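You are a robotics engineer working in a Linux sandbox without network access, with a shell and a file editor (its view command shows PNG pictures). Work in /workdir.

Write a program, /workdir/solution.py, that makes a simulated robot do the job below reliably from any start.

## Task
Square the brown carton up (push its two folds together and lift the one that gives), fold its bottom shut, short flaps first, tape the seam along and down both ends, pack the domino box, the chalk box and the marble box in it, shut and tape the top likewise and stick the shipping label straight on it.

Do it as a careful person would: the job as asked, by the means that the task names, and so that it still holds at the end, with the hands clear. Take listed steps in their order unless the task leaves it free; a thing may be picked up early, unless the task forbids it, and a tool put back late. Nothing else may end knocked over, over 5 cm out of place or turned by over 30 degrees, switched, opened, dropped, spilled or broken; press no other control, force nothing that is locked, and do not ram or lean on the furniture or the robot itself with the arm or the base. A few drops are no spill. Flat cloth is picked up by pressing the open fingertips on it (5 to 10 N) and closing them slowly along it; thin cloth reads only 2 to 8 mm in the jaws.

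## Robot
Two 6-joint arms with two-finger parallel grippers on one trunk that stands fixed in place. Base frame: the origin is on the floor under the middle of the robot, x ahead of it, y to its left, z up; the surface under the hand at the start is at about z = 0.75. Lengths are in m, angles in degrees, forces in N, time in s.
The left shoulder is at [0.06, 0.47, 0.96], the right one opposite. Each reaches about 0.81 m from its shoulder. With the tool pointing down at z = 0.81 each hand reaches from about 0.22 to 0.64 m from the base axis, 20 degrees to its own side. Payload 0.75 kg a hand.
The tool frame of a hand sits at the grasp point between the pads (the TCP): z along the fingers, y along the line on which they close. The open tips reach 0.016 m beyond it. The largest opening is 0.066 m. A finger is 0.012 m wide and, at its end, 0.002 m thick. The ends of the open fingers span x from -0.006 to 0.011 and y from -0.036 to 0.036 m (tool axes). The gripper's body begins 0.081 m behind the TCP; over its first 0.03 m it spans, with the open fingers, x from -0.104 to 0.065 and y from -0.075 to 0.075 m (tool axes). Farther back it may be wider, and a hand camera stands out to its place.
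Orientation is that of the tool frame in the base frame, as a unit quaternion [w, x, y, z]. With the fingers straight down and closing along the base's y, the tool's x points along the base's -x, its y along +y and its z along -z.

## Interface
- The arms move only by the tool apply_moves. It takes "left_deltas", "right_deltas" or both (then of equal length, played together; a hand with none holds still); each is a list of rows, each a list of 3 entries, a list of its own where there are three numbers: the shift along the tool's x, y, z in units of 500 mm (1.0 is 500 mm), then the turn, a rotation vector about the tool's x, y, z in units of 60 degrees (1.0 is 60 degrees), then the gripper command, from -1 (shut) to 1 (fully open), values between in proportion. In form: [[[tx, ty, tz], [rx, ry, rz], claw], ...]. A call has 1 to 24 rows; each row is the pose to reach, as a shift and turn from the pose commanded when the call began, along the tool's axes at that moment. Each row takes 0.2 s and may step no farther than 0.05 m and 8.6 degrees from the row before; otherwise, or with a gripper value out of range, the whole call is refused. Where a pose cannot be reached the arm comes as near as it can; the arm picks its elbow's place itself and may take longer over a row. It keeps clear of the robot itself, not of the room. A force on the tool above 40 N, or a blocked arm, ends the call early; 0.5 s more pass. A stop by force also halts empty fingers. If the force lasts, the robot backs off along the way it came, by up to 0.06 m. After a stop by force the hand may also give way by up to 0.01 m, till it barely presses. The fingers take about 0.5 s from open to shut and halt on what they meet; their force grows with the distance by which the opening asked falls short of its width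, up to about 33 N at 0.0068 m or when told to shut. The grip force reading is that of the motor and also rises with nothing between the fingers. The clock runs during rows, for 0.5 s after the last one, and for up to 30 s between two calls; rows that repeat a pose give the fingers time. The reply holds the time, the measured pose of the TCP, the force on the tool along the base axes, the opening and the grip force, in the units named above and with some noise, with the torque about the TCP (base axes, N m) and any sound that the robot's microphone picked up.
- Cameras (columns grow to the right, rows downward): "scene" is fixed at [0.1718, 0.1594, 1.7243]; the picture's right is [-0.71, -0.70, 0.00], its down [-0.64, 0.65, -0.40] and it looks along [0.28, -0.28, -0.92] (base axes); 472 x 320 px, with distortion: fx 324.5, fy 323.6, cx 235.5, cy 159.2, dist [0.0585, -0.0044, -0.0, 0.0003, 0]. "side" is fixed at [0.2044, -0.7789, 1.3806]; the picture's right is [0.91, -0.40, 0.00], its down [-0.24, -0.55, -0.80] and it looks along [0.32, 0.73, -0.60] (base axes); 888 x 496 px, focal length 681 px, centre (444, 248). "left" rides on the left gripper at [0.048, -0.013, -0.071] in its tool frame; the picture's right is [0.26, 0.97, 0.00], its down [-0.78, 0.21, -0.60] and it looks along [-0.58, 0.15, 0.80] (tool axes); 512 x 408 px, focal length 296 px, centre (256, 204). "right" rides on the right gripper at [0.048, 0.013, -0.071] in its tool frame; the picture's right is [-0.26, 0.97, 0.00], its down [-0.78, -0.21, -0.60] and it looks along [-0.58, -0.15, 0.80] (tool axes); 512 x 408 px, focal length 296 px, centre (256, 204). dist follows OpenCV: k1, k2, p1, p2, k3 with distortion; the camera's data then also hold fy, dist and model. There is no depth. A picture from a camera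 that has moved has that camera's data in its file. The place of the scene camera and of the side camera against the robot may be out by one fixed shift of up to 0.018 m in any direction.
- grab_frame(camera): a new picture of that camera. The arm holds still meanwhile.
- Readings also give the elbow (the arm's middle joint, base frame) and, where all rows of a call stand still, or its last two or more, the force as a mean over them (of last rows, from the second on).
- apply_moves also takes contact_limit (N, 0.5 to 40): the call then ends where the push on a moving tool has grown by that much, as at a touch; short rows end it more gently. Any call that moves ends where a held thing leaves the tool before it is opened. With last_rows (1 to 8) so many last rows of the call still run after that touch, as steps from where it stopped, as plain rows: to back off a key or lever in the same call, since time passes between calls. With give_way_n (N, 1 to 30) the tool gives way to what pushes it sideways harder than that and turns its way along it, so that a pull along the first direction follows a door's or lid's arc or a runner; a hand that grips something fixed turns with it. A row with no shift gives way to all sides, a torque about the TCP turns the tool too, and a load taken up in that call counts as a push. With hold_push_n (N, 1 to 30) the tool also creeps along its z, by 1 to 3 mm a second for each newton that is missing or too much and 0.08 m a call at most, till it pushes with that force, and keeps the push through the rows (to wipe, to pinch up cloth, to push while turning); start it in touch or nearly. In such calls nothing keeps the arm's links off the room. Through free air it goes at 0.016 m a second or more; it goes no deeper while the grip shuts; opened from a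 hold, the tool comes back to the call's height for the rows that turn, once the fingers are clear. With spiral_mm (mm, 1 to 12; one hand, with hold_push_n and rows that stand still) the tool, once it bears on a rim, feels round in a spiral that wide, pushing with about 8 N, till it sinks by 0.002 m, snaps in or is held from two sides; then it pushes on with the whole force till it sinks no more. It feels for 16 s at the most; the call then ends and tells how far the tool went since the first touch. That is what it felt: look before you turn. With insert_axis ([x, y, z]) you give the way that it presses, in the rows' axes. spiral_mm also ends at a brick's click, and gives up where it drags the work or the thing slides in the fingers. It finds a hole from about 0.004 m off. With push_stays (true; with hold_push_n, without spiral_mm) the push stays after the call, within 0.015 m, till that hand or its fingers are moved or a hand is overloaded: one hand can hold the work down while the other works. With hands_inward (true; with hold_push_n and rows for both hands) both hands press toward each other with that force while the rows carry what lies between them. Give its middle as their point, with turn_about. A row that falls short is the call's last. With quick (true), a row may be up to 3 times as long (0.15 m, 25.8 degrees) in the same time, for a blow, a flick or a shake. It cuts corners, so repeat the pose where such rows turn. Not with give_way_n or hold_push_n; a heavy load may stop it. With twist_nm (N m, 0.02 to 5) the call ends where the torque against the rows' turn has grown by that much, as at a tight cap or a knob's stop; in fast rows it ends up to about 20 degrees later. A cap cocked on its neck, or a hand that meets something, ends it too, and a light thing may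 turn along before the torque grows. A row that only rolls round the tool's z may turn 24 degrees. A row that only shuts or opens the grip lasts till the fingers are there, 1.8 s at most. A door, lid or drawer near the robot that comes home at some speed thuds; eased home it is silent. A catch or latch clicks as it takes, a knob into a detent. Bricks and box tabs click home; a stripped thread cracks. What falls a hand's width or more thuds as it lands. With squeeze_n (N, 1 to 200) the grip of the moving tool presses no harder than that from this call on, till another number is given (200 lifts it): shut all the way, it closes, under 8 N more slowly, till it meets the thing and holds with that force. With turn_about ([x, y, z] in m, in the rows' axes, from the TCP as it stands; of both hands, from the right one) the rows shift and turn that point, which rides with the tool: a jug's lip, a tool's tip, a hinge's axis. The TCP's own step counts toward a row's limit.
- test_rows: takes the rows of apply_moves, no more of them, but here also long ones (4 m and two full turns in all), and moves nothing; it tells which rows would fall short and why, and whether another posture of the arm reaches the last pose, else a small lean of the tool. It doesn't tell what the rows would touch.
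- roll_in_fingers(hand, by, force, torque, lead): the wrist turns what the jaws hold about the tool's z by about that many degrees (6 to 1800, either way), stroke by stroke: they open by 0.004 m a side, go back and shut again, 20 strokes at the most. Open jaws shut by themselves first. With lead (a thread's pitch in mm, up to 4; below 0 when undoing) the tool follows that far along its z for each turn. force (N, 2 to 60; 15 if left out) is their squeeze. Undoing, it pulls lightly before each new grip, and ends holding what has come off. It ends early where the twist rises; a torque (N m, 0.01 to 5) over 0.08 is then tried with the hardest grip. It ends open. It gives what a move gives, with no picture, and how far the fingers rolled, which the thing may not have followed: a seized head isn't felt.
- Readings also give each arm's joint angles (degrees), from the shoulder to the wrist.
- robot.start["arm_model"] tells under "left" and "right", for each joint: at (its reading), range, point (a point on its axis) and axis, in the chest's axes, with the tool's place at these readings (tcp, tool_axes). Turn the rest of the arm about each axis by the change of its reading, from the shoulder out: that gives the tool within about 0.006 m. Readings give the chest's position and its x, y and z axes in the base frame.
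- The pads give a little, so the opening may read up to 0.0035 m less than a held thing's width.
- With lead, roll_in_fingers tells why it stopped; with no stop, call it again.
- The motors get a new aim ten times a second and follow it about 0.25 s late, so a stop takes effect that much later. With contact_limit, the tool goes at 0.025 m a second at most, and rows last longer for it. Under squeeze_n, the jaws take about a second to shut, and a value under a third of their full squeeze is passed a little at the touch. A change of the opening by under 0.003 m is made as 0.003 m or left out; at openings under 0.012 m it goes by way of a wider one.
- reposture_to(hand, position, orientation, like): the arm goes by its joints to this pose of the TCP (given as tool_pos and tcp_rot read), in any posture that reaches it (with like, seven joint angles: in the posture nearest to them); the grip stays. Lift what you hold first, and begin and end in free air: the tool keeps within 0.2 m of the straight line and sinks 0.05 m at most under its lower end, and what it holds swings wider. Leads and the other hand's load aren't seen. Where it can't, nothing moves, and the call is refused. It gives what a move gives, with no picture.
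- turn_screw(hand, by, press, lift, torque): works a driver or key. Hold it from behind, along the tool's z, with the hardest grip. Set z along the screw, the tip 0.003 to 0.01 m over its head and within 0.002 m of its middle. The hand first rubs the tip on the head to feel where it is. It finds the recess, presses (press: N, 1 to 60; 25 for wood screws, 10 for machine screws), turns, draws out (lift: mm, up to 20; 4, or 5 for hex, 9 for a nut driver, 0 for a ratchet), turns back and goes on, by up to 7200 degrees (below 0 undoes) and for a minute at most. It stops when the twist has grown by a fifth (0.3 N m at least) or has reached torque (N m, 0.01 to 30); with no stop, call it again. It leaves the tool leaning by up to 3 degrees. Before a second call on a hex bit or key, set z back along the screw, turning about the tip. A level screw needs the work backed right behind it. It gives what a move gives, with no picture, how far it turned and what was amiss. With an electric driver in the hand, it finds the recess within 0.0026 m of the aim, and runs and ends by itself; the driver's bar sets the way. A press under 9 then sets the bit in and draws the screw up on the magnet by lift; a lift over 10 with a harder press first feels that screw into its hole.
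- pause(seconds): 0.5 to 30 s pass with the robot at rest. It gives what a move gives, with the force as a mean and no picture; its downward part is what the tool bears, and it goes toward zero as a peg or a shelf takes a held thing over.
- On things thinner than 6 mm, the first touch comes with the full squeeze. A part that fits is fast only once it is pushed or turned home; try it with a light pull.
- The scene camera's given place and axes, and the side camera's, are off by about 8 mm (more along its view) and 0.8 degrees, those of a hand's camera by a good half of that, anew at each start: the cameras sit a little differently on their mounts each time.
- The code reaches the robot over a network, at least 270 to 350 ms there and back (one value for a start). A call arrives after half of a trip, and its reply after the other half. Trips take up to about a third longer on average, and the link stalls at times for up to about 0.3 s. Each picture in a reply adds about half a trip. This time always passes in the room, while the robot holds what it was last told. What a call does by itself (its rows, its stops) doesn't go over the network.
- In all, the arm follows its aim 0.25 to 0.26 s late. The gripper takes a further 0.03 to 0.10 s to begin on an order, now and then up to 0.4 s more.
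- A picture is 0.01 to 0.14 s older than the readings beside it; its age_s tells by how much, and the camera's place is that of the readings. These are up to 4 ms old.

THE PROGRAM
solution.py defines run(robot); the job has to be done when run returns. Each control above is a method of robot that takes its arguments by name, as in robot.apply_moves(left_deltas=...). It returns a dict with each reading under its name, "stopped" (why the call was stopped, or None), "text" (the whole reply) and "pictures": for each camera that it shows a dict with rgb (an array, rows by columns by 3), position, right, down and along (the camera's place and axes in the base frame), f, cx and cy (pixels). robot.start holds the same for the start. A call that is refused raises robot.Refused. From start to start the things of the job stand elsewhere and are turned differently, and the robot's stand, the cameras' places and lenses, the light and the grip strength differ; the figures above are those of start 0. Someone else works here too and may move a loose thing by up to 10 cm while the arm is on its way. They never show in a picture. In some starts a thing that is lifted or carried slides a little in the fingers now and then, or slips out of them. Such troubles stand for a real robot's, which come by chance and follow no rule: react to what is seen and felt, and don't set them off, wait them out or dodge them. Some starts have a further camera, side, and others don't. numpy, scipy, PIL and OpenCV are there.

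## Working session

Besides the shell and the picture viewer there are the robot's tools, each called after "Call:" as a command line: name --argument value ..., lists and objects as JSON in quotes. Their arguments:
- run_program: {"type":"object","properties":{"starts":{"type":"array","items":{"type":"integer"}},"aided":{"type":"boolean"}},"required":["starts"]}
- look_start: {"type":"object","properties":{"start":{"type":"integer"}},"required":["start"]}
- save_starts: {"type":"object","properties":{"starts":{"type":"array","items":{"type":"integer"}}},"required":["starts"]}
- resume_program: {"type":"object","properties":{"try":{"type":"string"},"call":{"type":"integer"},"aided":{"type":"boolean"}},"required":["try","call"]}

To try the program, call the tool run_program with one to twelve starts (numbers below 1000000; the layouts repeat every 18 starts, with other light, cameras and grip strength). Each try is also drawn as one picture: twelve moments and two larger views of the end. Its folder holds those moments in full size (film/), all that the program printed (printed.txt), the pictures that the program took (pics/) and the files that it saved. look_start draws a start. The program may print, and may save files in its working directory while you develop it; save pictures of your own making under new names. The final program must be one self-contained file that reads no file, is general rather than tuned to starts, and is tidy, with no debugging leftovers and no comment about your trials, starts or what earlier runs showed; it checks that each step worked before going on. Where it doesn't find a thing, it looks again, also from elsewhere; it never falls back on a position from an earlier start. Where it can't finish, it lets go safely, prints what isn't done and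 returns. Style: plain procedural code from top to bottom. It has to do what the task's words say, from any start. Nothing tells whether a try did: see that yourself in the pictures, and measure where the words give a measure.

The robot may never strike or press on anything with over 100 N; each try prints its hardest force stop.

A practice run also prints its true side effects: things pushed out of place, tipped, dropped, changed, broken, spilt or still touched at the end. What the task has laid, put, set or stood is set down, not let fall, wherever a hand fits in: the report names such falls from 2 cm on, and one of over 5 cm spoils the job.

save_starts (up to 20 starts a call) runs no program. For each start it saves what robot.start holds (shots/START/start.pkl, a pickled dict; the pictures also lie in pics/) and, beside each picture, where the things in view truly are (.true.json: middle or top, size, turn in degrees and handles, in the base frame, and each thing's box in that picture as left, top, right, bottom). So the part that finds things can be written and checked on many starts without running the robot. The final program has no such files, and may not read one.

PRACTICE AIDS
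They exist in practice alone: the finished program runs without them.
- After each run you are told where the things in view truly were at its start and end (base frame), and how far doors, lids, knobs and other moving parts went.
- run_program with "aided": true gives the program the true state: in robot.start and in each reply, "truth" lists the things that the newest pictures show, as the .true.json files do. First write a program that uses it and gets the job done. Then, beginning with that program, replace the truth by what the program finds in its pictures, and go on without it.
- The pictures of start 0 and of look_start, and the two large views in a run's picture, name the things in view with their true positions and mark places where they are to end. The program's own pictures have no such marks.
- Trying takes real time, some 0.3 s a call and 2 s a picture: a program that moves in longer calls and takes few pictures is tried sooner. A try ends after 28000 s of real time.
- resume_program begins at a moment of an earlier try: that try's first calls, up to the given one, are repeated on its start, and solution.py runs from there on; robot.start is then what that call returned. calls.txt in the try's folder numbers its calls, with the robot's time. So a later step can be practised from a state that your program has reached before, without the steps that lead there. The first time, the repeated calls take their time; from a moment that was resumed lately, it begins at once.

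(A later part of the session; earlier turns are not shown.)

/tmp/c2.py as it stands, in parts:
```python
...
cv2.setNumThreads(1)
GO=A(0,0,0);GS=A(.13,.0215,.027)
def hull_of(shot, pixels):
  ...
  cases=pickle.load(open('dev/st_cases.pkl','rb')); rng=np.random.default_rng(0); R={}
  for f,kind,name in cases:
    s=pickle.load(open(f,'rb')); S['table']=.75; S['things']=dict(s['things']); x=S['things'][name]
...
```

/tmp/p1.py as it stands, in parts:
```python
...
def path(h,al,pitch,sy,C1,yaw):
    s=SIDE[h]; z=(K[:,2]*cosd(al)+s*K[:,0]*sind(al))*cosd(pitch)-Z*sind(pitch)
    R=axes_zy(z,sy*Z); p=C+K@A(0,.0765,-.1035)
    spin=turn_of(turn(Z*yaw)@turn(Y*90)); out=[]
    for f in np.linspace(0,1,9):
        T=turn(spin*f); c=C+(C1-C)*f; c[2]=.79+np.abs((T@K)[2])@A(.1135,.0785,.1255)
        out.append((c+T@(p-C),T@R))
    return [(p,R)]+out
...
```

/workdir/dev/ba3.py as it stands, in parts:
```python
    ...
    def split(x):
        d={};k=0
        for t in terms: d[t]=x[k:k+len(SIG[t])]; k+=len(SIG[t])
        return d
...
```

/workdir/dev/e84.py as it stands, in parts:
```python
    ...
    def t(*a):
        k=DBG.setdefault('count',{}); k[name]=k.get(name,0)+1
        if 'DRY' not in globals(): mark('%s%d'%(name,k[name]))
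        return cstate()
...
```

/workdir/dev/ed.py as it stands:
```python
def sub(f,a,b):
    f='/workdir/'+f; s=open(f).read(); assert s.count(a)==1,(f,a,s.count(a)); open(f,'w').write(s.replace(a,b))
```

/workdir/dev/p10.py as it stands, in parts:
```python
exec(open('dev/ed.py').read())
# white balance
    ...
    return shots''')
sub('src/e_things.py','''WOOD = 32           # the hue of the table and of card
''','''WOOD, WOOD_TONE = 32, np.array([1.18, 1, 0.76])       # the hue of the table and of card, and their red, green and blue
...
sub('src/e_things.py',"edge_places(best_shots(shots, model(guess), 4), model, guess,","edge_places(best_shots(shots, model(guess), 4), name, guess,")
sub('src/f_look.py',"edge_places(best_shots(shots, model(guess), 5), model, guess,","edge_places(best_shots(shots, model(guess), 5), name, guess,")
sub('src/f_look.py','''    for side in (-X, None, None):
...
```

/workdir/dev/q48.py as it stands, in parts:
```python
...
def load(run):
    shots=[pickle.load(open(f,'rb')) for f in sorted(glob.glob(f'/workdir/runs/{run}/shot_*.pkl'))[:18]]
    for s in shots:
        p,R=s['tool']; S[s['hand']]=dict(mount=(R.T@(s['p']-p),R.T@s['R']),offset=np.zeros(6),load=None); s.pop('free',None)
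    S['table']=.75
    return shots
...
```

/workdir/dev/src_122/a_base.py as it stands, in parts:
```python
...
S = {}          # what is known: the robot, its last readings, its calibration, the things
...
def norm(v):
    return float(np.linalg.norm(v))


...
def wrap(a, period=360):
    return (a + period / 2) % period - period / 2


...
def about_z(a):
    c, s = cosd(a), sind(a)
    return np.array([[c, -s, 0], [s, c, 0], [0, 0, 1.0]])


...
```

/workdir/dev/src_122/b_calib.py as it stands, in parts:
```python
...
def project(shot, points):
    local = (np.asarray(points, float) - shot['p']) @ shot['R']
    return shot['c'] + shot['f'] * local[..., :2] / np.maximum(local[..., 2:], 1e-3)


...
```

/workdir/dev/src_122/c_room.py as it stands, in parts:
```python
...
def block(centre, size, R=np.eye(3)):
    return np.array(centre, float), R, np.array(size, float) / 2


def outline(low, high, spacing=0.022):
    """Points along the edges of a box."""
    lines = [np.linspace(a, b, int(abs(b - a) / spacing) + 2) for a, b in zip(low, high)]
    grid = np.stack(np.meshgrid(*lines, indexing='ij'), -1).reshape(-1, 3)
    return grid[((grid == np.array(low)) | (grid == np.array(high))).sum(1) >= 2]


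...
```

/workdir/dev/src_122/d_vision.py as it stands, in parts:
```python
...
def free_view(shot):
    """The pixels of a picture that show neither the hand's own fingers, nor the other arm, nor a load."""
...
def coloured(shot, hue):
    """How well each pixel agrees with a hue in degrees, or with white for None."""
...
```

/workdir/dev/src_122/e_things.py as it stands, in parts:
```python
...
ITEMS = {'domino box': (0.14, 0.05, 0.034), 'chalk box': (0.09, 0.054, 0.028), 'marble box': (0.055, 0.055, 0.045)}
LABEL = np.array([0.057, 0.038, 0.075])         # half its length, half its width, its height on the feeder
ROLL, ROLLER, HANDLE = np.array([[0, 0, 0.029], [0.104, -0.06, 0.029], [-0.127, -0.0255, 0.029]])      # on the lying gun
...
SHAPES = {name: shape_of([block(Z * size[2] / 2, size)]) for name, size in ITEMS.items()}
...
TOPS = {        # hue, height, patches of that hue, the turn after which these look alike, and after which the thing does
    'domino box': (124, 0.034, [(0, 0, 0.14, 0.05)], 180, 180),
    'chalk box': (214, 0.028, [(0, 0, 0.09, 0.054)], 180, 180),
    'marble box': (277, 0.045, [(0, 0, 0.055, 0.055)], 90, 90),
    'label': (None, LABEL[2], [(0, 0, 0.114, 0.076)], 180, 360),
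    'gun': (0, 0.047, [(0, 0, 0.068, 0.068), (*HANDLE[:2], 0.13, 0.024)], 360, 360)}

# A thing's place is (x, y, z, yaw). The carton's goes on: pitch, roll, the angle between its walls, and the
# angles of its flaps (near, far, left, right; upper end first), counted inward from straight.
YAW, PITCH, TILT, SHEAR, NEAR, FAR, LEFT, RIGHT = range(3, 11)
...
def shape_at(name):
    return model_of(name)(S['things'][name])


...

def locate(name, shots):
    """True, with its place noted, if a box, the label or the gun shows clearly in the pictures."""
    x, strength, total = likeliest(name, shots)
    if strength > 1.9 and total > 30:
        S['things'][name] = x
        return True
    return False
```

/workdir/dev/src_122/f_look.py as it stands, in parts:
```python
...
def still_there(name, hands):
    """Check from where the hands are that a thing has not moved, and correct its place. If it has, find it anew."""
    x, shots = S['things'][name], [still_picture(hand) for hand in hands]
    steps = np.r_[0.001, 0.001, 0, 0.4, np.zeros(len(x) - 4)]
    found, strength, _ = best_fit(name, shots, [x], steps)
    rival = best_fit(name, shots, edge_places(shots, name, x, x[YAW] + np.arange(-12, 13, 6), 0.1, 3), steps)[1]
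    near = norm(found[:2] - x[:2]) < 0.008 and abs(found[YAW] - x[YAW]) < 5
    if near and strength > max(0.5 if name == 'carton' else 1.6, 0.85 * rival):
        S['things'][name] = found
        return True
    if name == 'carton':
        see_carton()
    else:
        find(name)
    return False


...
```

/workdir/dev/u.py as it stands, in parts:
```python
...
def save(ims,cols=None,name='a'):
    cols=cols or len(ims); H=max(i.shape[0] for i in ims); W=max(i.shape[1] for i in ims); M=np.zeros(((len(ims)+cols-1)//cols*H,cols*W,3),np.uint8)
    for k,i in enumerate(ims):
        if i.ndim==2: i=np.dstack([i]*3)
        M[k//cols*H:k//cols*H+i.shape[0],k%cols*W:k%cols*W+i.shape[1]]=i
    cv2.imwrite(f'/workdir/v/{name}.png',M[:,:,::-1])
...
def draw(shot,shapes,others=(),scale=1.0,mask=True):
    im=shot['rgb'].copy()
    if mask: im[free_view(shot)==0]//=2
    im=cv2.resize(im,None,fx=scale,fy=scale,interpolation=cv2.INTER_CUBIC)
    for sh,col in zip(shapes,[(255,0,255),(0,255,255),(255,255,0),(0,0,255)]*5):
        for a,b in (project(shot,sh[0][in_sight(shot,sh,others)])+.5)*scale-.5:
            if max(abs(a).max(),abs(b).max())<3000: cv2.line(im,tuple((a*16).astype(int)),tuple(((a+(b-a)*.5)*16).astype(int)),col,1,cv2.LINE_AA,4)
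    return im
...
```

View /workdir/v/a.png

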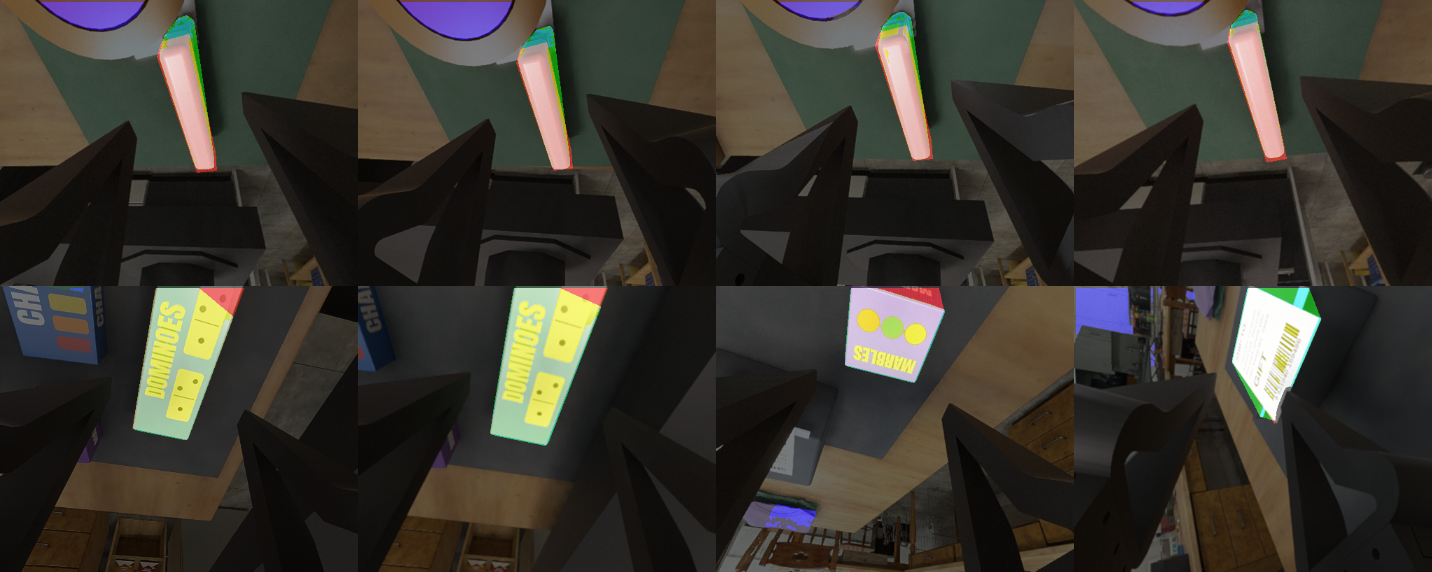

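```bash
cd /workdir; grep -n "def outline" -A6 src/*.py; grep -n "def block(" -A4 src/*.py; sed -i 's/GO=A(0,0,0);GS=A(.13,.0215,.027)/GO=A(.006,0,0);GS=A(.138,.0215,.027)/' /tmp/c2.py; sed -i "s/  for f,kind,name in cases:/  for f,kind,name in [c for c in cases if c[1]=='gun']:/" /tmp/c2.py; python /tmp/c2.py; python - <<'E'
import pickle,numpy as np
R=pickle.load(open('/tmp/c2.pkl','rb')); f=np.array(R['gun','gun'][1]); print(np.round(f[f[:,0]<12][:,2]*1000))
E
cat src/c_room.py
```

```text
src/c_room.py:9:def outline(low, high, spacing=0.022):
src/c_room.py-10-    """Points along the edges of a box."""
src/c_room.py-11-    lines = [np.linspace(a, b, int(abs(b - a) / spacing) + 2) for a, b in zip(low, high)]
src/c_room.py-12-    grid = np.stack(np.meshgrid(*lines, indexing='ij'), -1).reshape(-1, 3)
src/c_room.py-13-    return grid[((grid == np.array(low)) | (grid == np.array(high))).sum(1) >= 2]
src/c_room.py-14-
src/c_room.py-15-
src/c_room.py:5:def block(centre, size, R=np.eye(3)):
src/c_room.py-6-    return np.array(centre, float), R, np.array(size, float) / 2
src/c_room.py-7-
src/c_room.py-8-
src/c_room.py-9-def outline(low, high, spacing=0.022):
('gun', 'gun') 49
  true dist 9.0 [10. 10. 10. 10. 10. 10. 10. 10.] iou [0.8  0.8  0.81 0.81 0.81 0.82 0.82 0.82]
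  false dist [ 9. 10. 11. 12. 12. 13. 13. 14. 14. 15.] iou [0.72 0.72 0.73 0.75 0.76 0.8  0.8  0.82 0.83 0.85]
[-14. -15. -14.]


# ---------------------------------------------------------------- room to move

def block(centre, size, R=np.eye(3)):
    return np.array(centre, float), R, np.array(size, float) / 2


def outline(low, high, spacing=0.022):
    """Points along the edges of a box."""
    lines = [np.linspace(a, b, int(abs(b - a) / spacing) + 2) for a, b in zip(low, high)]
    grid = np.stack(np.meshgrid(*lines, indexing='ij'), -1).reshape(-1, 3)
    return grid[((grid == np.array(low)) | (grid == np.array(high))).sum(1) >= 2]


TRUNK = [block([-0.08, 0, 0.798], [0.52, 1.4, 0.08]), block([0, 0, 1.3], [0.08, 0.08, 1.0]),
         *(block(shoulder(hand) - Z * 0.06, [0.17, 0.17, 0.17]) for hand in HANDS)]
HOUSING = np.vstack([outline([-0.017, -0.075, -0.097], [0.017, 0.075, -0.078]),
                     outline([0.02, -0.03, -0.092], [0.068, 0.03, -0.068]),
                     outline([-0.104, -0.026, -0.14], [-0.035, 0.026, -0.09]),
                     outline([-0.035, -0.028, -0.24], [0.028, 0.028, -0.1], 0.035)])
FINGER = np.array([[x, y, z] for z, xs, ys in ((0.016, (-0.003, 0.008), (0.002,)), (-0.003, (-0.01, 0.013), (0, 0.01)),
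                                               (-0.022, (-0.018, 0.019), (0, 0.018)), (-0.04, (-0.025, 0.025), (0.005, 0.025)),
                                               (-0.06, (-0.025, 0.025), (0.005, 0.03))) for x in xs for y in ys])
FINGER_ROOT = np.array([[-0.03, 0.0, -0.085], [-0.03, 0.05, -0.085], [0.02, 0.04, -0.05]])
PARKED = {'left': np.array([25.0, -25, 125, 0, 75, 20]), 'right': np.array([25.0, -25, 125, 0, 75, 20])}


def gripper_points(width):
    finger = FINGER + [0, width / 2, 0]
    return np.vstack([finger, finger * [1, -1, 1], HOUSING])


def body(hand, q, grip=None):
    """Points on a hand, its forearm and what it holds, with a radius for each."""
    elbow, wrist, p, R = links(hand, q)
    points = gripper_points(gap(hand) if grip is None else (grip + 1) * 0.033)
    points = p + (points if S[hand]['load'] is None else np.vstack([points, S[hand]['load']])) @ R.T
    return np.vstack([points, np.linspace(wrist, elbow, 9)]), np.r_[np.zeros(len(points)), np.full(9, 0.045)]


def eaves(x):
    """The room under the flared flaps of the upright carton: a hand does not get down into it."""
    return [block(on_flap(k, x[k], 0.06) - Z * 0.045, [2 * LONG, 0.02, 0.07], about_z(x[YAW]))
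            for k in (LEFT, RIGHT) if x[k] < -15 and x[PITCH] == x[TILT] == 0]


def room(*without):
    """The blocks of everything known to stand around."""
    boxes = TRUNK + [block([0.7, 0, S['table'] - 0.05], [1.2, 2, 0.1])] * ('table' not in without)
    for name, x in S['things'].items():
        if name not in without:
            boxes = boxes + list(shape_at(name)[1]) + (eaves(x) if name == 'carton' else [])
    return boxes


def clearance(solid, boxes):
    """The smallest distance of a body from the blocks; below zero where it is in one."""
    centres, axes, halves = map(np.array, zip(*boxes))
    d = np.abs((solid[0] - centres[:, None]) @ axes) - halves[:, None]
    return float((np.linalg.norm(np.maximum(d, 0), axis=-1) + np.minimum(d.max(-1), 0) - solid[1]).min())


def apart(a, b):
    return float((cdist(a[0], b[0]) - a[1][:, None] - b[1]).min())


def joint_way(hand, poses, first):
    """Joint angles along the poses, beginning in the posture nearest to `first`; None where there is no such way."""
    way, q = [], first
    for target in poses:
        q = inverse(hand, target[0], target[1], near=q, margin=4)
        if q is None or (way and np.abs(q - way[-1]).max() > 110):
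            return None
        way.append(q)
    return np.array(way)


def ease(way):
    """Degrees that a way keeps from the joints' ends and from a straight wrist or elbow."""
    return float(min((way - LIMITS[:, 0]).min(), (LIMITS[:, 1] - way).min(), np.abs(way[:, 4]).min() - 12,
                     way[:, 2].min() - 25))


def postures(hand, poses):
    """The ways along the poses with the wrist bent either way."""
    ways = {bend: joint_way(hand, poses, np.array([0, 0, 0, 0, 900 * bend, 0])) for bend in (1, -1)}
    return [way for bend, way in ways.items() if way is not None and (bend * way[:, 4] > 12).all()]


def effort(a, b):
    """About the seconds that it takes from one set of joint angles to another."""
    return np.linalg.norm((a - b) * [1.4, 1.4, 1.2, 0.7, 0.9, 0.7], axis=-1) / 40


def rate(hand, poses, boxes, wanted=0.02):
    """The best posture for a list of poses: what speaks against it (infinite if it cannot be done), and its joint angles."""
    best = np.inf, None
    for way in postures(hand, poses):
        free = min(clearance(body(hand, q, target[2] if len(target) > 2 else None), boxes) for q, target in zip(way, poses))
        cost = (4 * ramp(ease(way), 16, -8) ** 2 + 6 * max(0, 1 - free / wanted) ** 2 + 0.04 * effort(way[0], S[hand]['aim'])
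                + 0.2 * (way[0, 4] * S[hand]['aim'][4] < 0))
        if free > 0 and cost < best[0]:
            best = cost, way
    return best


def best_of(hand, options, poses_of, boxes, wanted=0.02):
    """Out of (cost, option) pairs the one whose poses suit the arm best: its whole cost, the option and its joint angles."""
    best = np.inf, None, None
    for price, option in sorted(options, key=lambda pair: pair[0]):
        if price < best[0]:
            cost, way = rate(hand, poses_of(option), boxes, wanted)
            best = min(best, (price + cost, option, way), key=lambda entry: entry[0])
    return best


def choose(hand, options, poses_of, boxes, wanted=0.02):
    _, option, way = best_of(hand, options, poses_of, boxes, wanted)
    check(way is not None, f'the {hand} arm has no room or no reach')
    return option, way


def route(hand, goal, grip, wanted=0.03):
    """Joint angles to pass on a free way to the goal; None if there is none. The wrist flips only by itself."""
    start, boxes, other = S[hand]['aim'], room(), body(OTHER[hand], joints(OTHER[hand]))

    def free(q):
        solid = body(hand, q, grip)
        return min(clearance(solid, boxes), apart(solid, other) - 0.01)

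    def passable(a, b):
        return all(free(q) > min(wanted, *(room_there + 0.05 * effort(q, end) for end, room_there in ends)) - 0.004
                   for q in np.linspace(a, b, int(effort(a, b) * 14) + 2))

    ends, nodes, flips = [(q, free(q)) for q in (start, goal)], [start, goal], []
    if start[4] * goal[4] > 0 and passable(start, goal):
        return [goal]
    for q in (start, goal):
        p, R = forward(hand, q)
        nodes += [inverse(hand, p + by * far, R, q, 6) for by in (Z, -R[:, 2], Z - R[:, 2]) for far in (0.05, 0.11)]
    nodes = nodes[:2] + [q for q in nodes[2:] if q is not None and abs(q[4]) > 16]
    random = np.random.default_rng(int(wanted * 1000))
    for k in range(500):
        q = start + (goal - start) * random.uniform() + random.normal([0, -15, 5, 0, 0, 0], 12 + k / 15)
        q = np.clip(q, LIMITS[:, 0] + 12, LIMITS[:, 1] - 12)
        q[4] = 18 if start[4] * goal[4] < 0 and k % 2 else q[4]
        if len(nodes) < 120 and abs(q[4]) >= 18 and q[2] > 35 and free(q) > wanted + 0.01:
            flips += [len(nodes)] if q[4] == 18 else []
            nodes += [q, q * [1, 1, 1, 1, -1, 1]] if q[4] == 18 else [q]
    nodes = np.array(nodes)
    cost = np.where(nodes[:, None, 4] * nodes[:, 4] > 0, effort(nodes[:, None], nodes) + 0.3, 0)
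    for k in flips:
        cost[k, k + 1] = cost[k + 1, k] = 1
    passed = set()
    for _ in range(600):
        before, path = dijkstra(cost, indices=0, return_predecessors=True)[1], [1]
        if before[1] < 0:
            return None
        while path[0]:
            path.insert(0, before[path[0]])
        for a, b in zip(path, path[1:]):
            if (a, b) not in passed and not passable(nodes[a], nodes[b]):
                cost[a, b] = cost[b, a] = 0
                break
            passed.add((a, b))
        else:
            return list(nodes[path[1:]])


def travel(hand, goal, grip=None):
    """Take an arm to the joint angles `goal`, clear of everything known. An idle other arm may have to give way."""
    other = OTHER[hand]
    for tries in range(4):
        if tries == 2:
            swing_joints(hand, route(hand, PARKED[hand], None) or [])
        way = route(hand, goal, grip)
        if way is None and idle(other):
            swing_joints(other, route(other, PARKED[other], None) or [])
            way = route(hand, goal, grip)
        way = way or route(hand, goal, grip, 0.02) or route(hand, goal, grip, 0.012)
        check(way, f'the {hand} arm finds no free way')
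        if swing_joints(hand, way, grip) and np.abs(joints(hand) - goal).max() < 12:
            return
        sync(hand)
    raise Failed(f'the {hand} arm is held up on its way')


def park(hand):
    travel(hand, PARKED[hand])


def make_room(hand, way):
    """Park the other arm if it stands idle near the way of this one."""
    other = body(OTHER[hand], joints(OTHER[hand]))
    if idle(OTHER[hand]) and min(apart(body(hand, q), other) for q in way) < 0.05:
        park(OTHER[hand])
```

```bash
cd /workdir; cat > /tmp/h1.py <<'E'
exec(open('/workdir/dev/u.py').read())
cases=[]
for d in sorted(glob.glob('runs/1[01][0-9]_*')+glob.glob('runs/120_*')):
    if not os.path.exists(d+'/trace.txt'): continue
    for l in open(d+'/trace.txt'):
        if 'stow>see_carton>look>still_picture' not in l: continue
        f=d+'/shot_%03d.pkl'%(int(l.split()[0])+1)
        if not os.path.exists(f): continue
        s=pickle.load(open(f,'rb'))
        if not s['truth']: continue
        name=max([k for k in ITEMS if k in s['things']],key=lambda k:s['things'][k][2]); x=s['things'][name]; t=s['truth'].get(name)
        if not t: continue
        e=(t['centre']-x[:3]-Z*ITEMS[name][2]/2)*1000
        cases.append((f,name,e,t.get('tilt'),wrap(t['yaw']-x[3],90)))
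pickle.dump(cases,open('/tmp/h1.pkl','wb'))
for n in ITEMS:
    c=[c for c in cases if c[1]==n]; E=np.array([x[2] for x in c]); print(n,len(c),E.mean(0).round(1),E.std(0).round(1))
    for x in c:
        if norm(x[2]-E.mean(0))>9 or (x[3] or 0)>6: print('   ',x[0],x[2].round(),x[3],round(x[4]))
ims=[]
for c in cases[-12:]:
    s=pickle.load(open(c[0],'rb')); S['things']=s['things']; ims.append(draw(s,[shape_at(c[1])],scale=.7,mask=False))
save(ims,4)
E
python /tmp/h1.py
```

```text
domino box 41 [ 0.4  0.7 -1.1] [4.5 4.1 2.7]
    runs/101_start54/shot_323.pkl [ 4. 10.  0.] 1 1
    runs/101_start60/shot_334.pkl [-9. -7. -2.] 0 -1
    runs/107_start85/shot_313.pkl [ 7. -4. -8.] 1 -1
    runs/113_start72/shot_331.pkl [ 7. 10.  3.] 2 0
    runs/113_start76/shot_325.pkl [-8. -2. -3.] 0 -1
    runs/115_start96/shot_311.pkl [-7. -8. -1.] 0 -1
    runs/120_start126/shot_319.pkl [ 7. 10.  0.] 1 1
    runs/120_start130/shot_323.pkl [-10.  -2.  -1.] 0 -1
chalk box 40 [1.  0.9 0.3] [4.4 4.  3. ]
    runs/101_start54/shot_360.pkl [ 7. 10.  2.] 1 0
    runs/101_start60/shot_369.pkl [-8. -7. -1.] 0 -1
    runs/113_start72/shot_428.pkl [ 4. 11.  3.] 1 1
    runs/113_start76/shot_359.pkl [-11.  -2.  -1.] 0 -1
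    runs/113_start89/shot_355.pkl [ 9. -2. -3.] 1 0
    runs/115_start96/shot_346.pkl [-4. -7. -2.] 0 -1
    runs/120_start126/shot_373.pkl [ 7.  8. -2.] 1 1
    runs/120_start130/shot_357.pkl [-9. -3. -0.] 0 -1
marble box 40 [-0.7  0.8 -1.3] [4.1 4.6 3.1]
    runs/101_start54/shot_396.pkl [3. 8. 5.] 2 1
    runs/101_start60/shot_417.pkl [-6. -9.  1.] 1 -1
    runs/107_start85/shot_401.pkl [ 7. -2. -5.] 0 -1
    runs/113_start72/shot_462.pkl [  4.  13. -10.] 2 1
    runs/113_start76/shot_393.pkl [-11.  -3.  -2.] 1 -1
    runs/115_start96/shot_381.pkl [ -7. -11.  -1.] 1 -1
    runs/120_start126/shot_407.pkl [ 4. 11.  3.] 1 0
    runs/120_start130/shot_392.pkl [-10.  -3.  -1.] 1 -1
```

View /workdir/v/a.png

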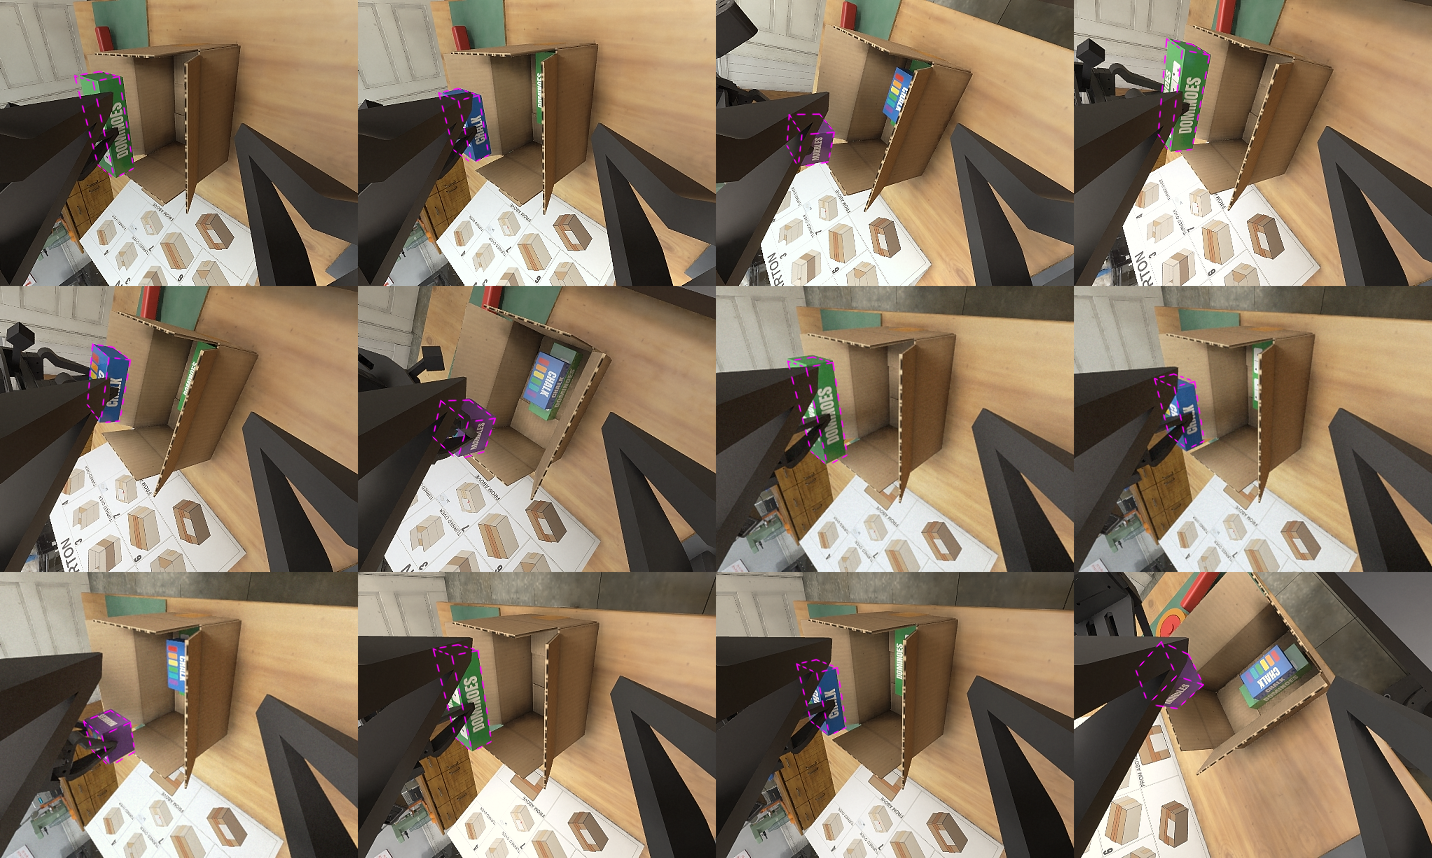

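```bash
cd /workdir; cat src/h_turn.py; sed -n 1,40p src/i_fold.py
```

```text
# ---------------------------------------------------------------- turning the carton

WORK_YAW = -22      # the heading of the seam at the work spot
PIVOT = np.array([0.055, 0, -0.035])        # where the hands squeeze the carton to tumble it, in its axes


def upright(closed):
    """The place of the carton at the work spot, with an open end up and the other one open or closed."""
    height = HIGH + (0.002 if closed else FLAP)
    return np.r_[work_spot() + Z * height, WORK_YAW, 0, 0, 90, np.zeros(4), np.full(4, 90 * closed)]


def carton_points(x):
    """Points on the carton's edges, in its own axes."""
    return shape_of(carton_blocks(x))[0][:, 0]


def carrying(x, goal, axes, lift):
    """The carton's middle and axes on a low way to the goal, where it has the given axes."""
    points, spin = carton_points(x), turn_of(axes @ carton_axes(x).T)
    parts = np.linspace(0, 1, int(max(norm(spin) / 6.5, norm(goal[:2] - x[:2]) / (0.008 + lift / 3))) + 2)[1:]
    way = []
    for part, up in [(0, 0.3), (0, 0.65), *((f, 1) for f in (0, *parts)), (1, 0.65), (1, 0.35), (1, 0.15), (1, -0.03)]:
        R = turn(spin * part) @ carton_axes(x)
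        way.append((np.r_[x[:2] + part * (goal[:2] - x[:2]), S['table'] + up * lift - (points @ R[2]).min()], R))
    return way


def carry_carton(goal, lift):
    """Pinch a flap of the carton's working end and stand the carton at the goal. False if it was lost on the way."""
    def pinch(k, side, sense):
        centre, R, _ = carton_blocks(S['things']['carton'])[4 + k - NEAR]
        return centre + R[:, 2] * (FLAP / 2 - 0.018), axes_zy(R[:, 1] * sind(side) - R[:, 2] * cosd(side), R[:, 0] * sense)

    def poses_of(option, every=4):
        x, (p, R) = S['things']['carton'], pinch(*option[1:4])
        at, axes = x[:3] + carton_axes(x) @ p, carton_axes(x) @ R
        axes = axes_zy(axes[:, 2] - Z * option[4], axes[:, 1])
        way = carrying(x, goal, about_z(goal[YAW] + option[0]), lift)
        held = [(c + K @ p, K @ R, -1.0) for c, K in way[::-every][::-1]]
        return [backed((at, axes), 0.06), (at, axes, claw(0.04)), *held, backed(held[-1], 0.05)]

    def options():
        x, found = S['things']['carton'], []
        points, blocks = carton_points(x), carton_blocks(x)
        for half in (0, 180):
            way = carrying(x, goal, about_z(goal[YAW] + half), lift)
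            crowded = 6 * ramp(min(clearance((c + points @ K.T, 0), room('carton', 'table')) for c, K in way), 0.03, -0.01) ** 2
            for k, side, sense, dip in product(range(NEAR if lift else LEFT, RIGHT + 1), (0, 25, -25), (1, -1), (0, 0.14)):
                p, R = pinch(k, side, sense)
                free = clearance((p + gripper_points(0.04) @ R.T, 0), blocks[:4 + k - NEAR] + blocks[5 + k - NEAR:])
                if free > 0.008 and (carton_axes(x) @ p)[2] > 0.04 and x[k] < 50:
                    found.append((crowded + len(way) / 20 + dip, (half, k, side, sense, dip)))
        return found

    poses = poses_of(reach_for('carton', 'right', options, poses_of), 1)
    move(right=poses[0])
    move(right=poses[1], step=0.015, hold=1)
    set_grip('right', -1, hold=4, squeeze_n=200)
    held = 0.001 < gap('right') < 0.008 and carry('right', poses[2:-1])
    set_grip('right', claw(0.03))
    move(right=backed(aim('right'), 0.05))
    return held


def stands_at(goal):
    x = S['things']['carton']
    return abs(x[PITCH]) + abs(x[TILT]) < 1 and norm(x[:2] - goal[:2]) < 0.015 and abs(x[YAW] - goal[YAW]) < 7


def stand_carton(goal, lift=0.035):
    """Stand the carton at the goal with its working end up. Without a lift it slides there."""
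    for _ in range(4):
        if stands_at(goal):
            return
        before = S['things']['carton']
        held = carry_carton(goal, lift)
        S['things']['carton'] = np.r_[goal[:SHEAR], before[SHEAR:]]
        see_carton(flaps=(NEAR, FAR, LEFT, RIGHT), shear=True, guesses=[] if held else [before])
    check(stands_at(goal), 'the carton does not stand where it is to be worked on')


def stand_on_flaps():
    """Stand the squared carton at the work spot with the end up that faced the robot: its bottom."""
    x = S['things']['carton']
    S['things']['carton'] = np.r_[x[:3], x[YAW] - 180, 0, 90, 180 - x[SHEAR], np.zeros(8)]
    stand_carton(upright(False))


def tumbling(x, part, lift):
    """The place of the carton that stood upside down at x, while it tumbles on to its far end."""
    place = np.r_[x[:3], x[YAW] * (1 - part), 90 * part - 180, x[TILT:]]
    pivot = (1 - part) * (x[:3] + carton_axes(x) @ PIVOT) + part * (work_spot() + [0.075, 0.03, 0])
    place[:2] = (pivot - carton_axes(place) @ PIVOT)[:2]
    place[2] = S['table'] + lift - (carton_points(x) @ carton_axes(place)[2]).min()
    return place


def squeezing(x, out=0.0, force=9.0):
    """Both hands on the long walls of the carton at x: the open left one turns with it, the shut right one is its pivot."""
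    w, pivot = heading(x[YAW] + 90), x[:3] + carton_axes(x) @ PIVOT
    axes = dict(left=carton_axes(x) @ axes_zx(-Y, Z), right=axes_zx(w * cosd(8) - Z * sind(8), -Z))
    return {hand: (*placed(pivot - SIDE[hand] * w * (WIDE + CARD + out), axes[hand], (0.002, 0, TIP + 0.001)),
                   -SIDE[hand], SIDE[hand] * w * force) for hand in HANDS}


def tumble():
    """Squeeze the carton between the hands and lay it on its far end."""
    def beside(part, up):
        return {hand: shifted(target, Z * up) for hand, target in squeezing(tumbling(x, part, 0), 0.03).items()}

    x = S['things']['carton']
    for hand in HANDS:
        approach(hand, [hand], lambda hand: [beside(0, 0.05)[hand]] + [squeezing(tumbling(x, f, 0.02))[hand] for f in (0, 0.3, 0.6, 1)])
    move(**squeezing(x, 0.02, 0))
    move(**squeezing(x, 0, 0), step=0.006)
    move(**squeezing(x), step=0.0006, hold=1)
    follow(**{hand: between(aim(hand), squeezing(tumbling(x, 0, 0.02))[hand], 4) for hand in HANDS})
    sweep(lambda part: squeezing(tumbling(x, part, 0.02)), 0, 1, 0.055)
    S['things']['carton'] = tumbling(x, 1, 0)
    move(**squeezing(tumbling(x, 1, -0.002)), step=0.005, hold=1)
    move(**squeezing(tumbling(x, 1, -0.002), 0.003, 0), step=0.001)
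    move(**beside(1, 0))
    move(**beside(1, 0.06))


def turn_over(goal):
    """Turn the carton with its shut bottom over and stand it at the goal."""
    x = S['things']['carton']
    S['things']['carton'] = np.r_[x[:3], x[YAW], -180, 0, 180 - x[SHEAR], np.zeros(4), np.full(4, 90)]
    for _ in range(3):
        before = S['things']['carton']
        tumble()
        see_carton(guesses=[before])
        if S['things']['carton'][PITCH] > -135:
            return stand_carton(goal)
    raise Failed('the carton does not turn over')


# ---------------------------------------------------------------- folding the flaps

FLANK = np.array([0.0075, 0, TIP])      # the lower edge of the fingertips of a leaning hand
HALF_SHUT = 43                          # the angle from which a long flap keeps the short ones down


def seam():
    """The upright carton's middle, the way along its seam toward the robot, and the way across it to the left."""
    x = S['things']['carton']
    return x[:3], -heading(x[YAW]), heading(x[YAW] + 90)


def outward(k):
    return heading(S['things']['carton'][YAW] + (180, 0, 90, -90)[k - NEAR])


def on_flap(k, angle, far, off=0.002):
    """The point `far` from the fold of a flap that stands at `angle`, and `off` outside its middle plane."""
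    out = outward(k)
    hinge = seam()[0] + (out * (WIDE + CARD / 2) + Z * HIGH if k >= LEFT else out * (LONG + CARD / 2) + Z * (HIGH - CARD))
    return hinge + (Z * cosd(angle) - out * sind(angle)) * far + (out * cosd(angle) + Z * sind(angle)) * off


def leaning(near, left):
    """The direction of fingers whose hand leans by these angles toward the carton's near end and to its left."""
    _, t, w = seam()
    return unit(-t * np.tan(np.radians(near)) - w * np.tan(np.radians(left)) - Z)


def note_flaps(**angles):
    for k, name in enumerate(('near', 'far', 'left', 'right'), NEAR):
        S['things']['carton'][k] = angles.get(name, S['things']['carton'][k])


def on_short_flaps(angle, left=0, sense=1):
    """The lower finger of the left hand on the near flap, and the far finger of the right hand on the far flap.

    They bear with their pads, for the carton would slip off the bare fingers and fall flat again."""
```

```bash
cd /workdir; grep -h " pack " runs/1[01]*/log.txt runs/120*/log.txt | cut -c1-150 | awk '{$1="";print}' | head -45; python - <<'E'
exec(open('dev/ed.py').read())
sub('src/e_things.py','''    'gun': (0, 0.047, [(0, 0, 0.068, 0.068), (*HANDLE[:2], 0.13, 0.024)], 360, 360)}
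''','''    'gun': (0, 0.047, [(0, 0, 0.068, 0.068), (*HANDLE[:2], 0.13, 0.024)], 360, 360)}
PLAIN = {name: SHAPES[name][1][0] for name in ITEMS}        # the block of each thing that has its hue all round
PLAIN.update(label=block(Z * LABEL[2], LABEL * [2, 2, 0]), gun=block(HANDLE + X * 0.006, [0.138, 0.0215, 0.027]))
''')
sub('src/e_things.py','''def locate(name, shots):''','''def colour_misfit(name, shot, x):
    """By how many pixels the patch of a thing's hue in a picture departs from the outline that it would have at x."""
    def hull(pixels):
        return free_view(shot) * cv2.fillConvexPoly(0 * free_view(shot), cv2.convexHull(np.clip(pixels, -3000, 3000).astype(np.int32)), 1)

    centre, _, half = PLAIN[name]
    drawn = hull(project(shot, x[:3] + outline(centre - half, centre + half) @ about_z(x[YAW]).T))
    hued = cv2.morphologyEx((coloured(shot, TOPS[name][0]) > 0.5) * free_view(shot), cv2.MORPH_OPEN, np.ones((3, 3)))
    patches = cv2.connectedComponents(hued)[1]
    pixels = np.argwhere(np.isin(patches, patches[drawn * hued > 0]))[:, ::-1]
    return 2 * cv2.distanceTransform(drawn ^ hull(pixels), cv2.DIST_L2, 3).max() if len(pixels) else np.inf


def locate(name, shots):''')
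sub('src/f_look.py','''    if near and strength > max(0.5 if name == 'carton' else 1.6, 0.85 * rival):
''','''    clear = strength > 0.5 if name == 'carton' else strength > 1.6 and colour_misfit(name, shots[0], found) < 17 + 7 * (name == 'gun')
    if near and clear and strength > 0.85 * rival:
''')
E
export OMP_NUM_THREADS=1 OPENBLAS_NUM_THREADS=1; (timeout 500 python dev/st_bench.py box,in 3 1 > /tmp/b1.txt) & (timeout 400 python dev/st_bench.py label 5 > /tmp/b2.txt; timeout 200 python dev/st_bench.py gun 3 1 >> /tmp/b2.txt); wait; tail -40 /tmp/b1.txt; tail -30 /tmp/b2.txt
```

```text
 pack [ 395 -239 804] [ 2 0 0 87 1 1 -29 -32] C[ 397 -239 802] y2.7 up[ 0 90 0] th88 babo=90 bat=-28 fbo=90 ft=-31 lbo=90
 pack [ 395 -272 803] [ 2 0 0 90 1 0 -29 -34] C[ 394 -269 802] y2.3 up[ 0 90 0] th89 babo=90 bat=-28 fbo=90 ft=-32 lbo=90
 pack [ 399 -259 808] [ 1 0 0 92 2 -1 -30 -32] C[ 395 -258 802] y1.7 up[ 0 90 0] th92 babo=90 bat=-32 fbo=90 ft=-30 rbo=90
 pack [ 396 -271 803] [ 3 0 0 89 2 -1 -26 -32] C[ 396 -269 802] y3.6 up[ 0 90 0] th90 babo=90 bat=-27 fbo=90 ft=-32 lbo=90
 pack [ 397 -272 799] [ 0 0 0 86 3 -2 -25 -33] C[ 402 -264 802] y2.2 up[ 0 90 0] th88 babo=90 bat=-25 fbo=90 ft=-31 lbo=90
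 pack [ 395 -189 800] [ 1 0 0 90 3 -2 -30 -32] C[ 397 -186 802] y2.7 up[ 0 90 0] th90 babo=90 bat=-31 fbo=90 ft=-29 rbo=90
 pack [ 397 -272 805] [ 4 0 0 89 0 -1 -26 -32] C[ 391 -273 802] y3.8 up[ 0 90 0] th89 babo=90 bat=-26 fbo=90 ft=-32 lbo=90
 pack [ 397 -264 804] [ 4 0 0 89 1 -2 -26 -33] C[ 398 -259 802] y4.6 up[ 0 90 0] th89 babo=90 bat=-25 fbo=90 ft=-32 lbo=90
 pack [ 414 -273 805] [ 2 0 0 90 3 -3 -26 -32] C[ 421 -276 802] y2.4 up[ 0 90 0] th90 babo=90 bat=-26 fbo=90 ft=-31 lbo=90
 pack [ 396 -251 804] [ 3 0 0 92 2 0 -29 -32] C[ 389 -257 802] y0.6 up[ 0 90 0] th91 babo=90 bat=-32 fbo=90 ft=-29 rbo=90
 pack [ 395 -263 801] [ 1 0 0 89 2 -2 -30 -32] C[ 403 -265 802] y1.2 up[ 0 90 0] th89 babo=90 bat=-30 fbo=90 ft=-32 lbo=90
 pack [ 394 -229 807] [ 0 0 0 91 1 4 -27 -32] C[ 399 -232 802] y0.5 up[ 0 90 0] th90 babo=90 bat=-32 fbo=90 ft=-27 rbo=90
 pack [ 394 -264 803] [ 1 0 0 91 3 -4 -31 -33] C[ 395 -262 802] y0.4 up[ 0 90 0] th91 babo=90 bat=-32 fbo=90 ft=-30 rbo=90
 pack [ 395 -270 804] [ 2 0 0 87 3 0 -26 -32] C[ 396 -269 802] y2.9 up[ 0 90 0] th88 babo=90 bat=-26 fbo=90 ft=-32 lbo=90
 pack [ 413 -267 803] [ 2 0 0 89 3 -3 -29 -34] C[ 421 -271 802] y2.2 up[ 0 90 0] th89 babo=90 bat=-29 fbo=90 ft=-33 lbo=90
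 pack [ 414 -293 812] [ 11 0 0 89 2 2 -30 -31] C[ 417 -295 802] y10.1 up[ 0 90 0] th89 babo=90 bat=-49 fbo=90 ft=-30 rbo=90
 pack [ 394 -274 800] [ 1 0 0 88 2 0 -26 -32] C[ 401 -264 802] y2.6 up[ 0 90 0] th88 babo=90 bat=-26 fbo=90 ft=-31 lbo=90
 pack [ 396 -193 800] [ -1 0 0 90 1 -1 -31 -35] C[ 396 -188 802] y0.7 up[ 0 90 0] th90 babo=90 bat=-33 fbo=90 ft=-30 rbo=90
 pack [ 395 -251 803] [ 0 0 0 91 2 -1 -30 -32] C[ 396 -247 802] y1.8 up[ 0 90 0] th91 babo=90 bat=-32 fbo=90 ft=-29 rbo=90
 pack [ 398 -264 808] [ 1 0 0 92 1 1 -30 -32] C[ 386 -265 802] y0.6 up[ 0 90 0] th92 babo=90 bat=-31 fbo=90 ft=-28 rbo=90
 pack [ 392 -267 802] [ 0 0 0 89 2 -1 -30 -34] C[ 401 -268 802] y-0.1 up[ 0 90 0] th88 babo=90 bat=-30 fbo=90 ft=-33 lbo=90
 pack [ 416 -269 802] [ 3 0 0 89 2 -2 -27 -33] C[ 421 -276 802] y1.9 up[ 0 90 0] th89 babo=90 bat=-28 fbo=90 ft=-32 lbo=90
 pack [ 394 -269 802] [ 2 0 0 88 -1 1 -28 -34] C[ 402 -270 802] y2.1 up[ 0 90 0] th87 babo=90 bat=-28 fbo=90 ft=-33 lbo=90
 pack [ 396 -242 803] [ 3 0 0 88 1 -2 -31 -33] C[ 398 -242 802] y2.1 up[ 0 90 0] th87 babo=90 bat=-33 fbo=90 ft=-30 rbo=90
 pack [ 397 -276 801] [ 4 0 0 87 1 -1 -25 -33] C[ 398 -274 802] y3.9 up[ 0 90 0] th88 babo=90 bat=-25 fbo=90 ft=-32 lbo=90
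 pack [ 393 -266 805] [ 2 0 0 88 2 -2 -30 -33] C[ 388 -265 802] y1.8 up[ 0 90 0] th88 babo=90 bat=-30 fbo=90 ft=-33 lbo=90
 pack [ 395 -238 804] [ 2 0 0 92 1 0 -30 -33] C[ 389 -244 802] y0.5 up[ 0 90 0] th91 babo=90 bat=-32 fbo=90 ft=-30 rbo=90
 pack [ 396 -261 806] [ 2 0 0 89 1 -2 -28 -32] C[ 394 -258 802] y1.0 up[ 0 90 0] th88 babo=90 bat=-28 fbo=90 ft=-32 lbo=90
 pack [ 398 -272 808] [ 4 0 0 89 0 1 -31 -33] C[ 400 -273 802] y2.7 up[ 0 90 0] th88 babo=90 bat=-29 fbo=90 ft=-31 lbo=90
 pack [ 417 -266 803] [ 2 0 0 89 2 -1 -25 -33] C[ 423 -269 802] y1.8 up[ 0 90 0] th89 babo=90 bat=-25 fbo=90 ft=-32 lbo=90
 pack [ 395 -266 803] [ 2 0 0 93 2 -3 -29 -34] C[ 392 -266 802] y2.1 up[ 0 90 0] th92 babo=90 bat=-32 fbo=90 ft=-27 rbo=90
 pack [ 396 -271 802] [ 2 0 0 88 2 -2 -25 -32] C[ 395 -268 802] y3.1 up[ 0 90 0] th88 babo=90 bat=-26 fbo=90 ft=-31 lbo=90
 pack [ 395 -270 801] [ 2 0 0 89 3 -2 -27 -33] C[ 397 -268 802] y2.4 up[ 0 90 0] th88 babo=90 bat=-26 fbo=90 ft=-32 lbo=90
 pack [ 396 -273 802] [ 1 0 0 87 3 -2 -27 -33] C[ 398 -272 802] y1.9 up[ 0 90 0] th87 babo=90 bat=-26 fbo=90 ft=-33 lbo=90
 pack [ 395 -265 803] [ 2 0 0 89 4 -2 -27 -32] C[ 398 -264 802] y2.5 up[ 0 90 0] th88 babo=90 bat=-26 fbo=90 ft=-31 lbo=90
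 pack [ 394 -260 804] [ 1 0 0 92 3 -2 -30 -33] C[ 393 -259 802] y1.8 up[ 0 90 0] th92 babo=90 bat=-32 fbo=90 ft=-29 rbo=90
 pack [ 394 -269 800] [ 2 0 0 88 2 -1 -29 -33] C[ 401 -260 802] y3.0 up[ 0 90 0] th88 babo=90 bat=-29 fbo=90 ft=-32 lbo=90
 pack [ 396 -200 800] [ 4 0 0 88 1 -2 -30 -33] C[ 396 -193 802] y4.2 up[ 0 90 0] th88 babo=90 bat=-32 fbo=90 ft=-29 rbo=90
 pack [ 396 -256 804] [ 2 0 0 92 2 -2 -30 -33] C[ 397 -249 802] y2.2 up[ 0 90 0] th92 babo=90 bat=-32 fbo=90 ft=-28 rbo=90
 pack [ 397 -263 805] [ 1 0 0 92 2 -1 -30 -33] C[ 387 -266 802] y0.2 up[ 0 90 0] th92 babo=90 bat=-32 fbo=90 ft=-29 rbo=90
rej runs/113_start72/shot_309.pkl domino box [-0.  7.]
rej runs/113_start72/shot_346.pkl chalk box [53.  6.]
rej runs/113_start74/shot_304.pkl domino box [-6.  1.]
rej runs/113_start74/shot_359.pkl chalk box [-13. -99.]
rej runs/113_start75/shot_404.pkl marble box [-79. -20.]
rej runs/113_start89/shot_377.pkl marble box [-13. -66.]
rej runs/113_start95/shot_384.pkl marble box [13. -4.]
rej runs/115_start107/shot_373.pkl marble box [ 7. -0.]
rej runs/115_start80/shot_347.pkl marble box [-1.  1.]
rej runs/115_start80/shot_378.pkl marble box [ 1. -2.]
rej runs/115_start83/shot_409.pkl marble box [-1.  1.]
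rej runs/115_start92/shot_300.pkl domino box [-7.  0.]
rej runs/115_start96/shot_373.pkl marble box [-4. -7.]
rej runs/115_start96/shot_393.pkl marble box [-7. -9.]
rej runs/116_start100/shot_399.pkl marble box [-2.  0.]
rej runs/116_start103/shot_355.pkl marble box [ 3. -2.]
rej runs/116_start81/shot_299.pkl domino box [-1.  1.]
rej runs/116_start81/shot_334.pkl chalk box [56. 17.]
rej runs/120_start124/shot_310.pkl domino box [ 73. -29.]
rej runs/120_start124/shot_425.pkl marble box [-1.  2.]
rej runs/120_start127/shot_351.pkl marble box [-3.  4.]
rej runs/120_start127/shot_382.pkl marble box [0. 6.]
rej runs/120_start129/shot_413.pkl marble box [-0.  6.]
('box', 'domino box') true accepted 49/54 false accepted 0/147
('in', 'domino box') true accepted 25/25 false accepted 0/75
('box', 'chalk box') true accepted 52/55 false accepted 0/156
('in', 'chalk box') true accepted 24/24 false accepted 0/72
('box', 'marble box') true accepted 44/52 false accepted 0/132
('in', 'marble box') true accepted 17/24 false accepted 0/51
rej runs/113_start76/shot_544.pkl label [-5. -5.]
rej runs/113_start89/shot_572.pkl label [ 8. -2.]
rej runs/113_start95/shot_582.pkl label [12. -4.]
rej runs/115_start107/shot_544.pkl label [ 7. -1.]
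rej runs/115_start83/shot_568.pkl label [-1.  3.]
rej runs/115_start96/shot_540.pkl label [ 2. -6.]
rej runs/116_start113/shot_558.pkl label [ 9. -3.]
('label', 'label') true accepted 17/24 false accepted 0/85
rej runs/113_start89/shot_485.pkl gun [-21. -12.]
rej runs/113_start95/shot_177.pkl gun [-34. -23.]
rej runs/115_start83/shot_481.pkl gun [-21. -14.]
rej runs/120_start127/shot_454.pkl gun [-26.  -5.]
('gun', 'gun') true accepted 48/52 false accepted 0/144
```

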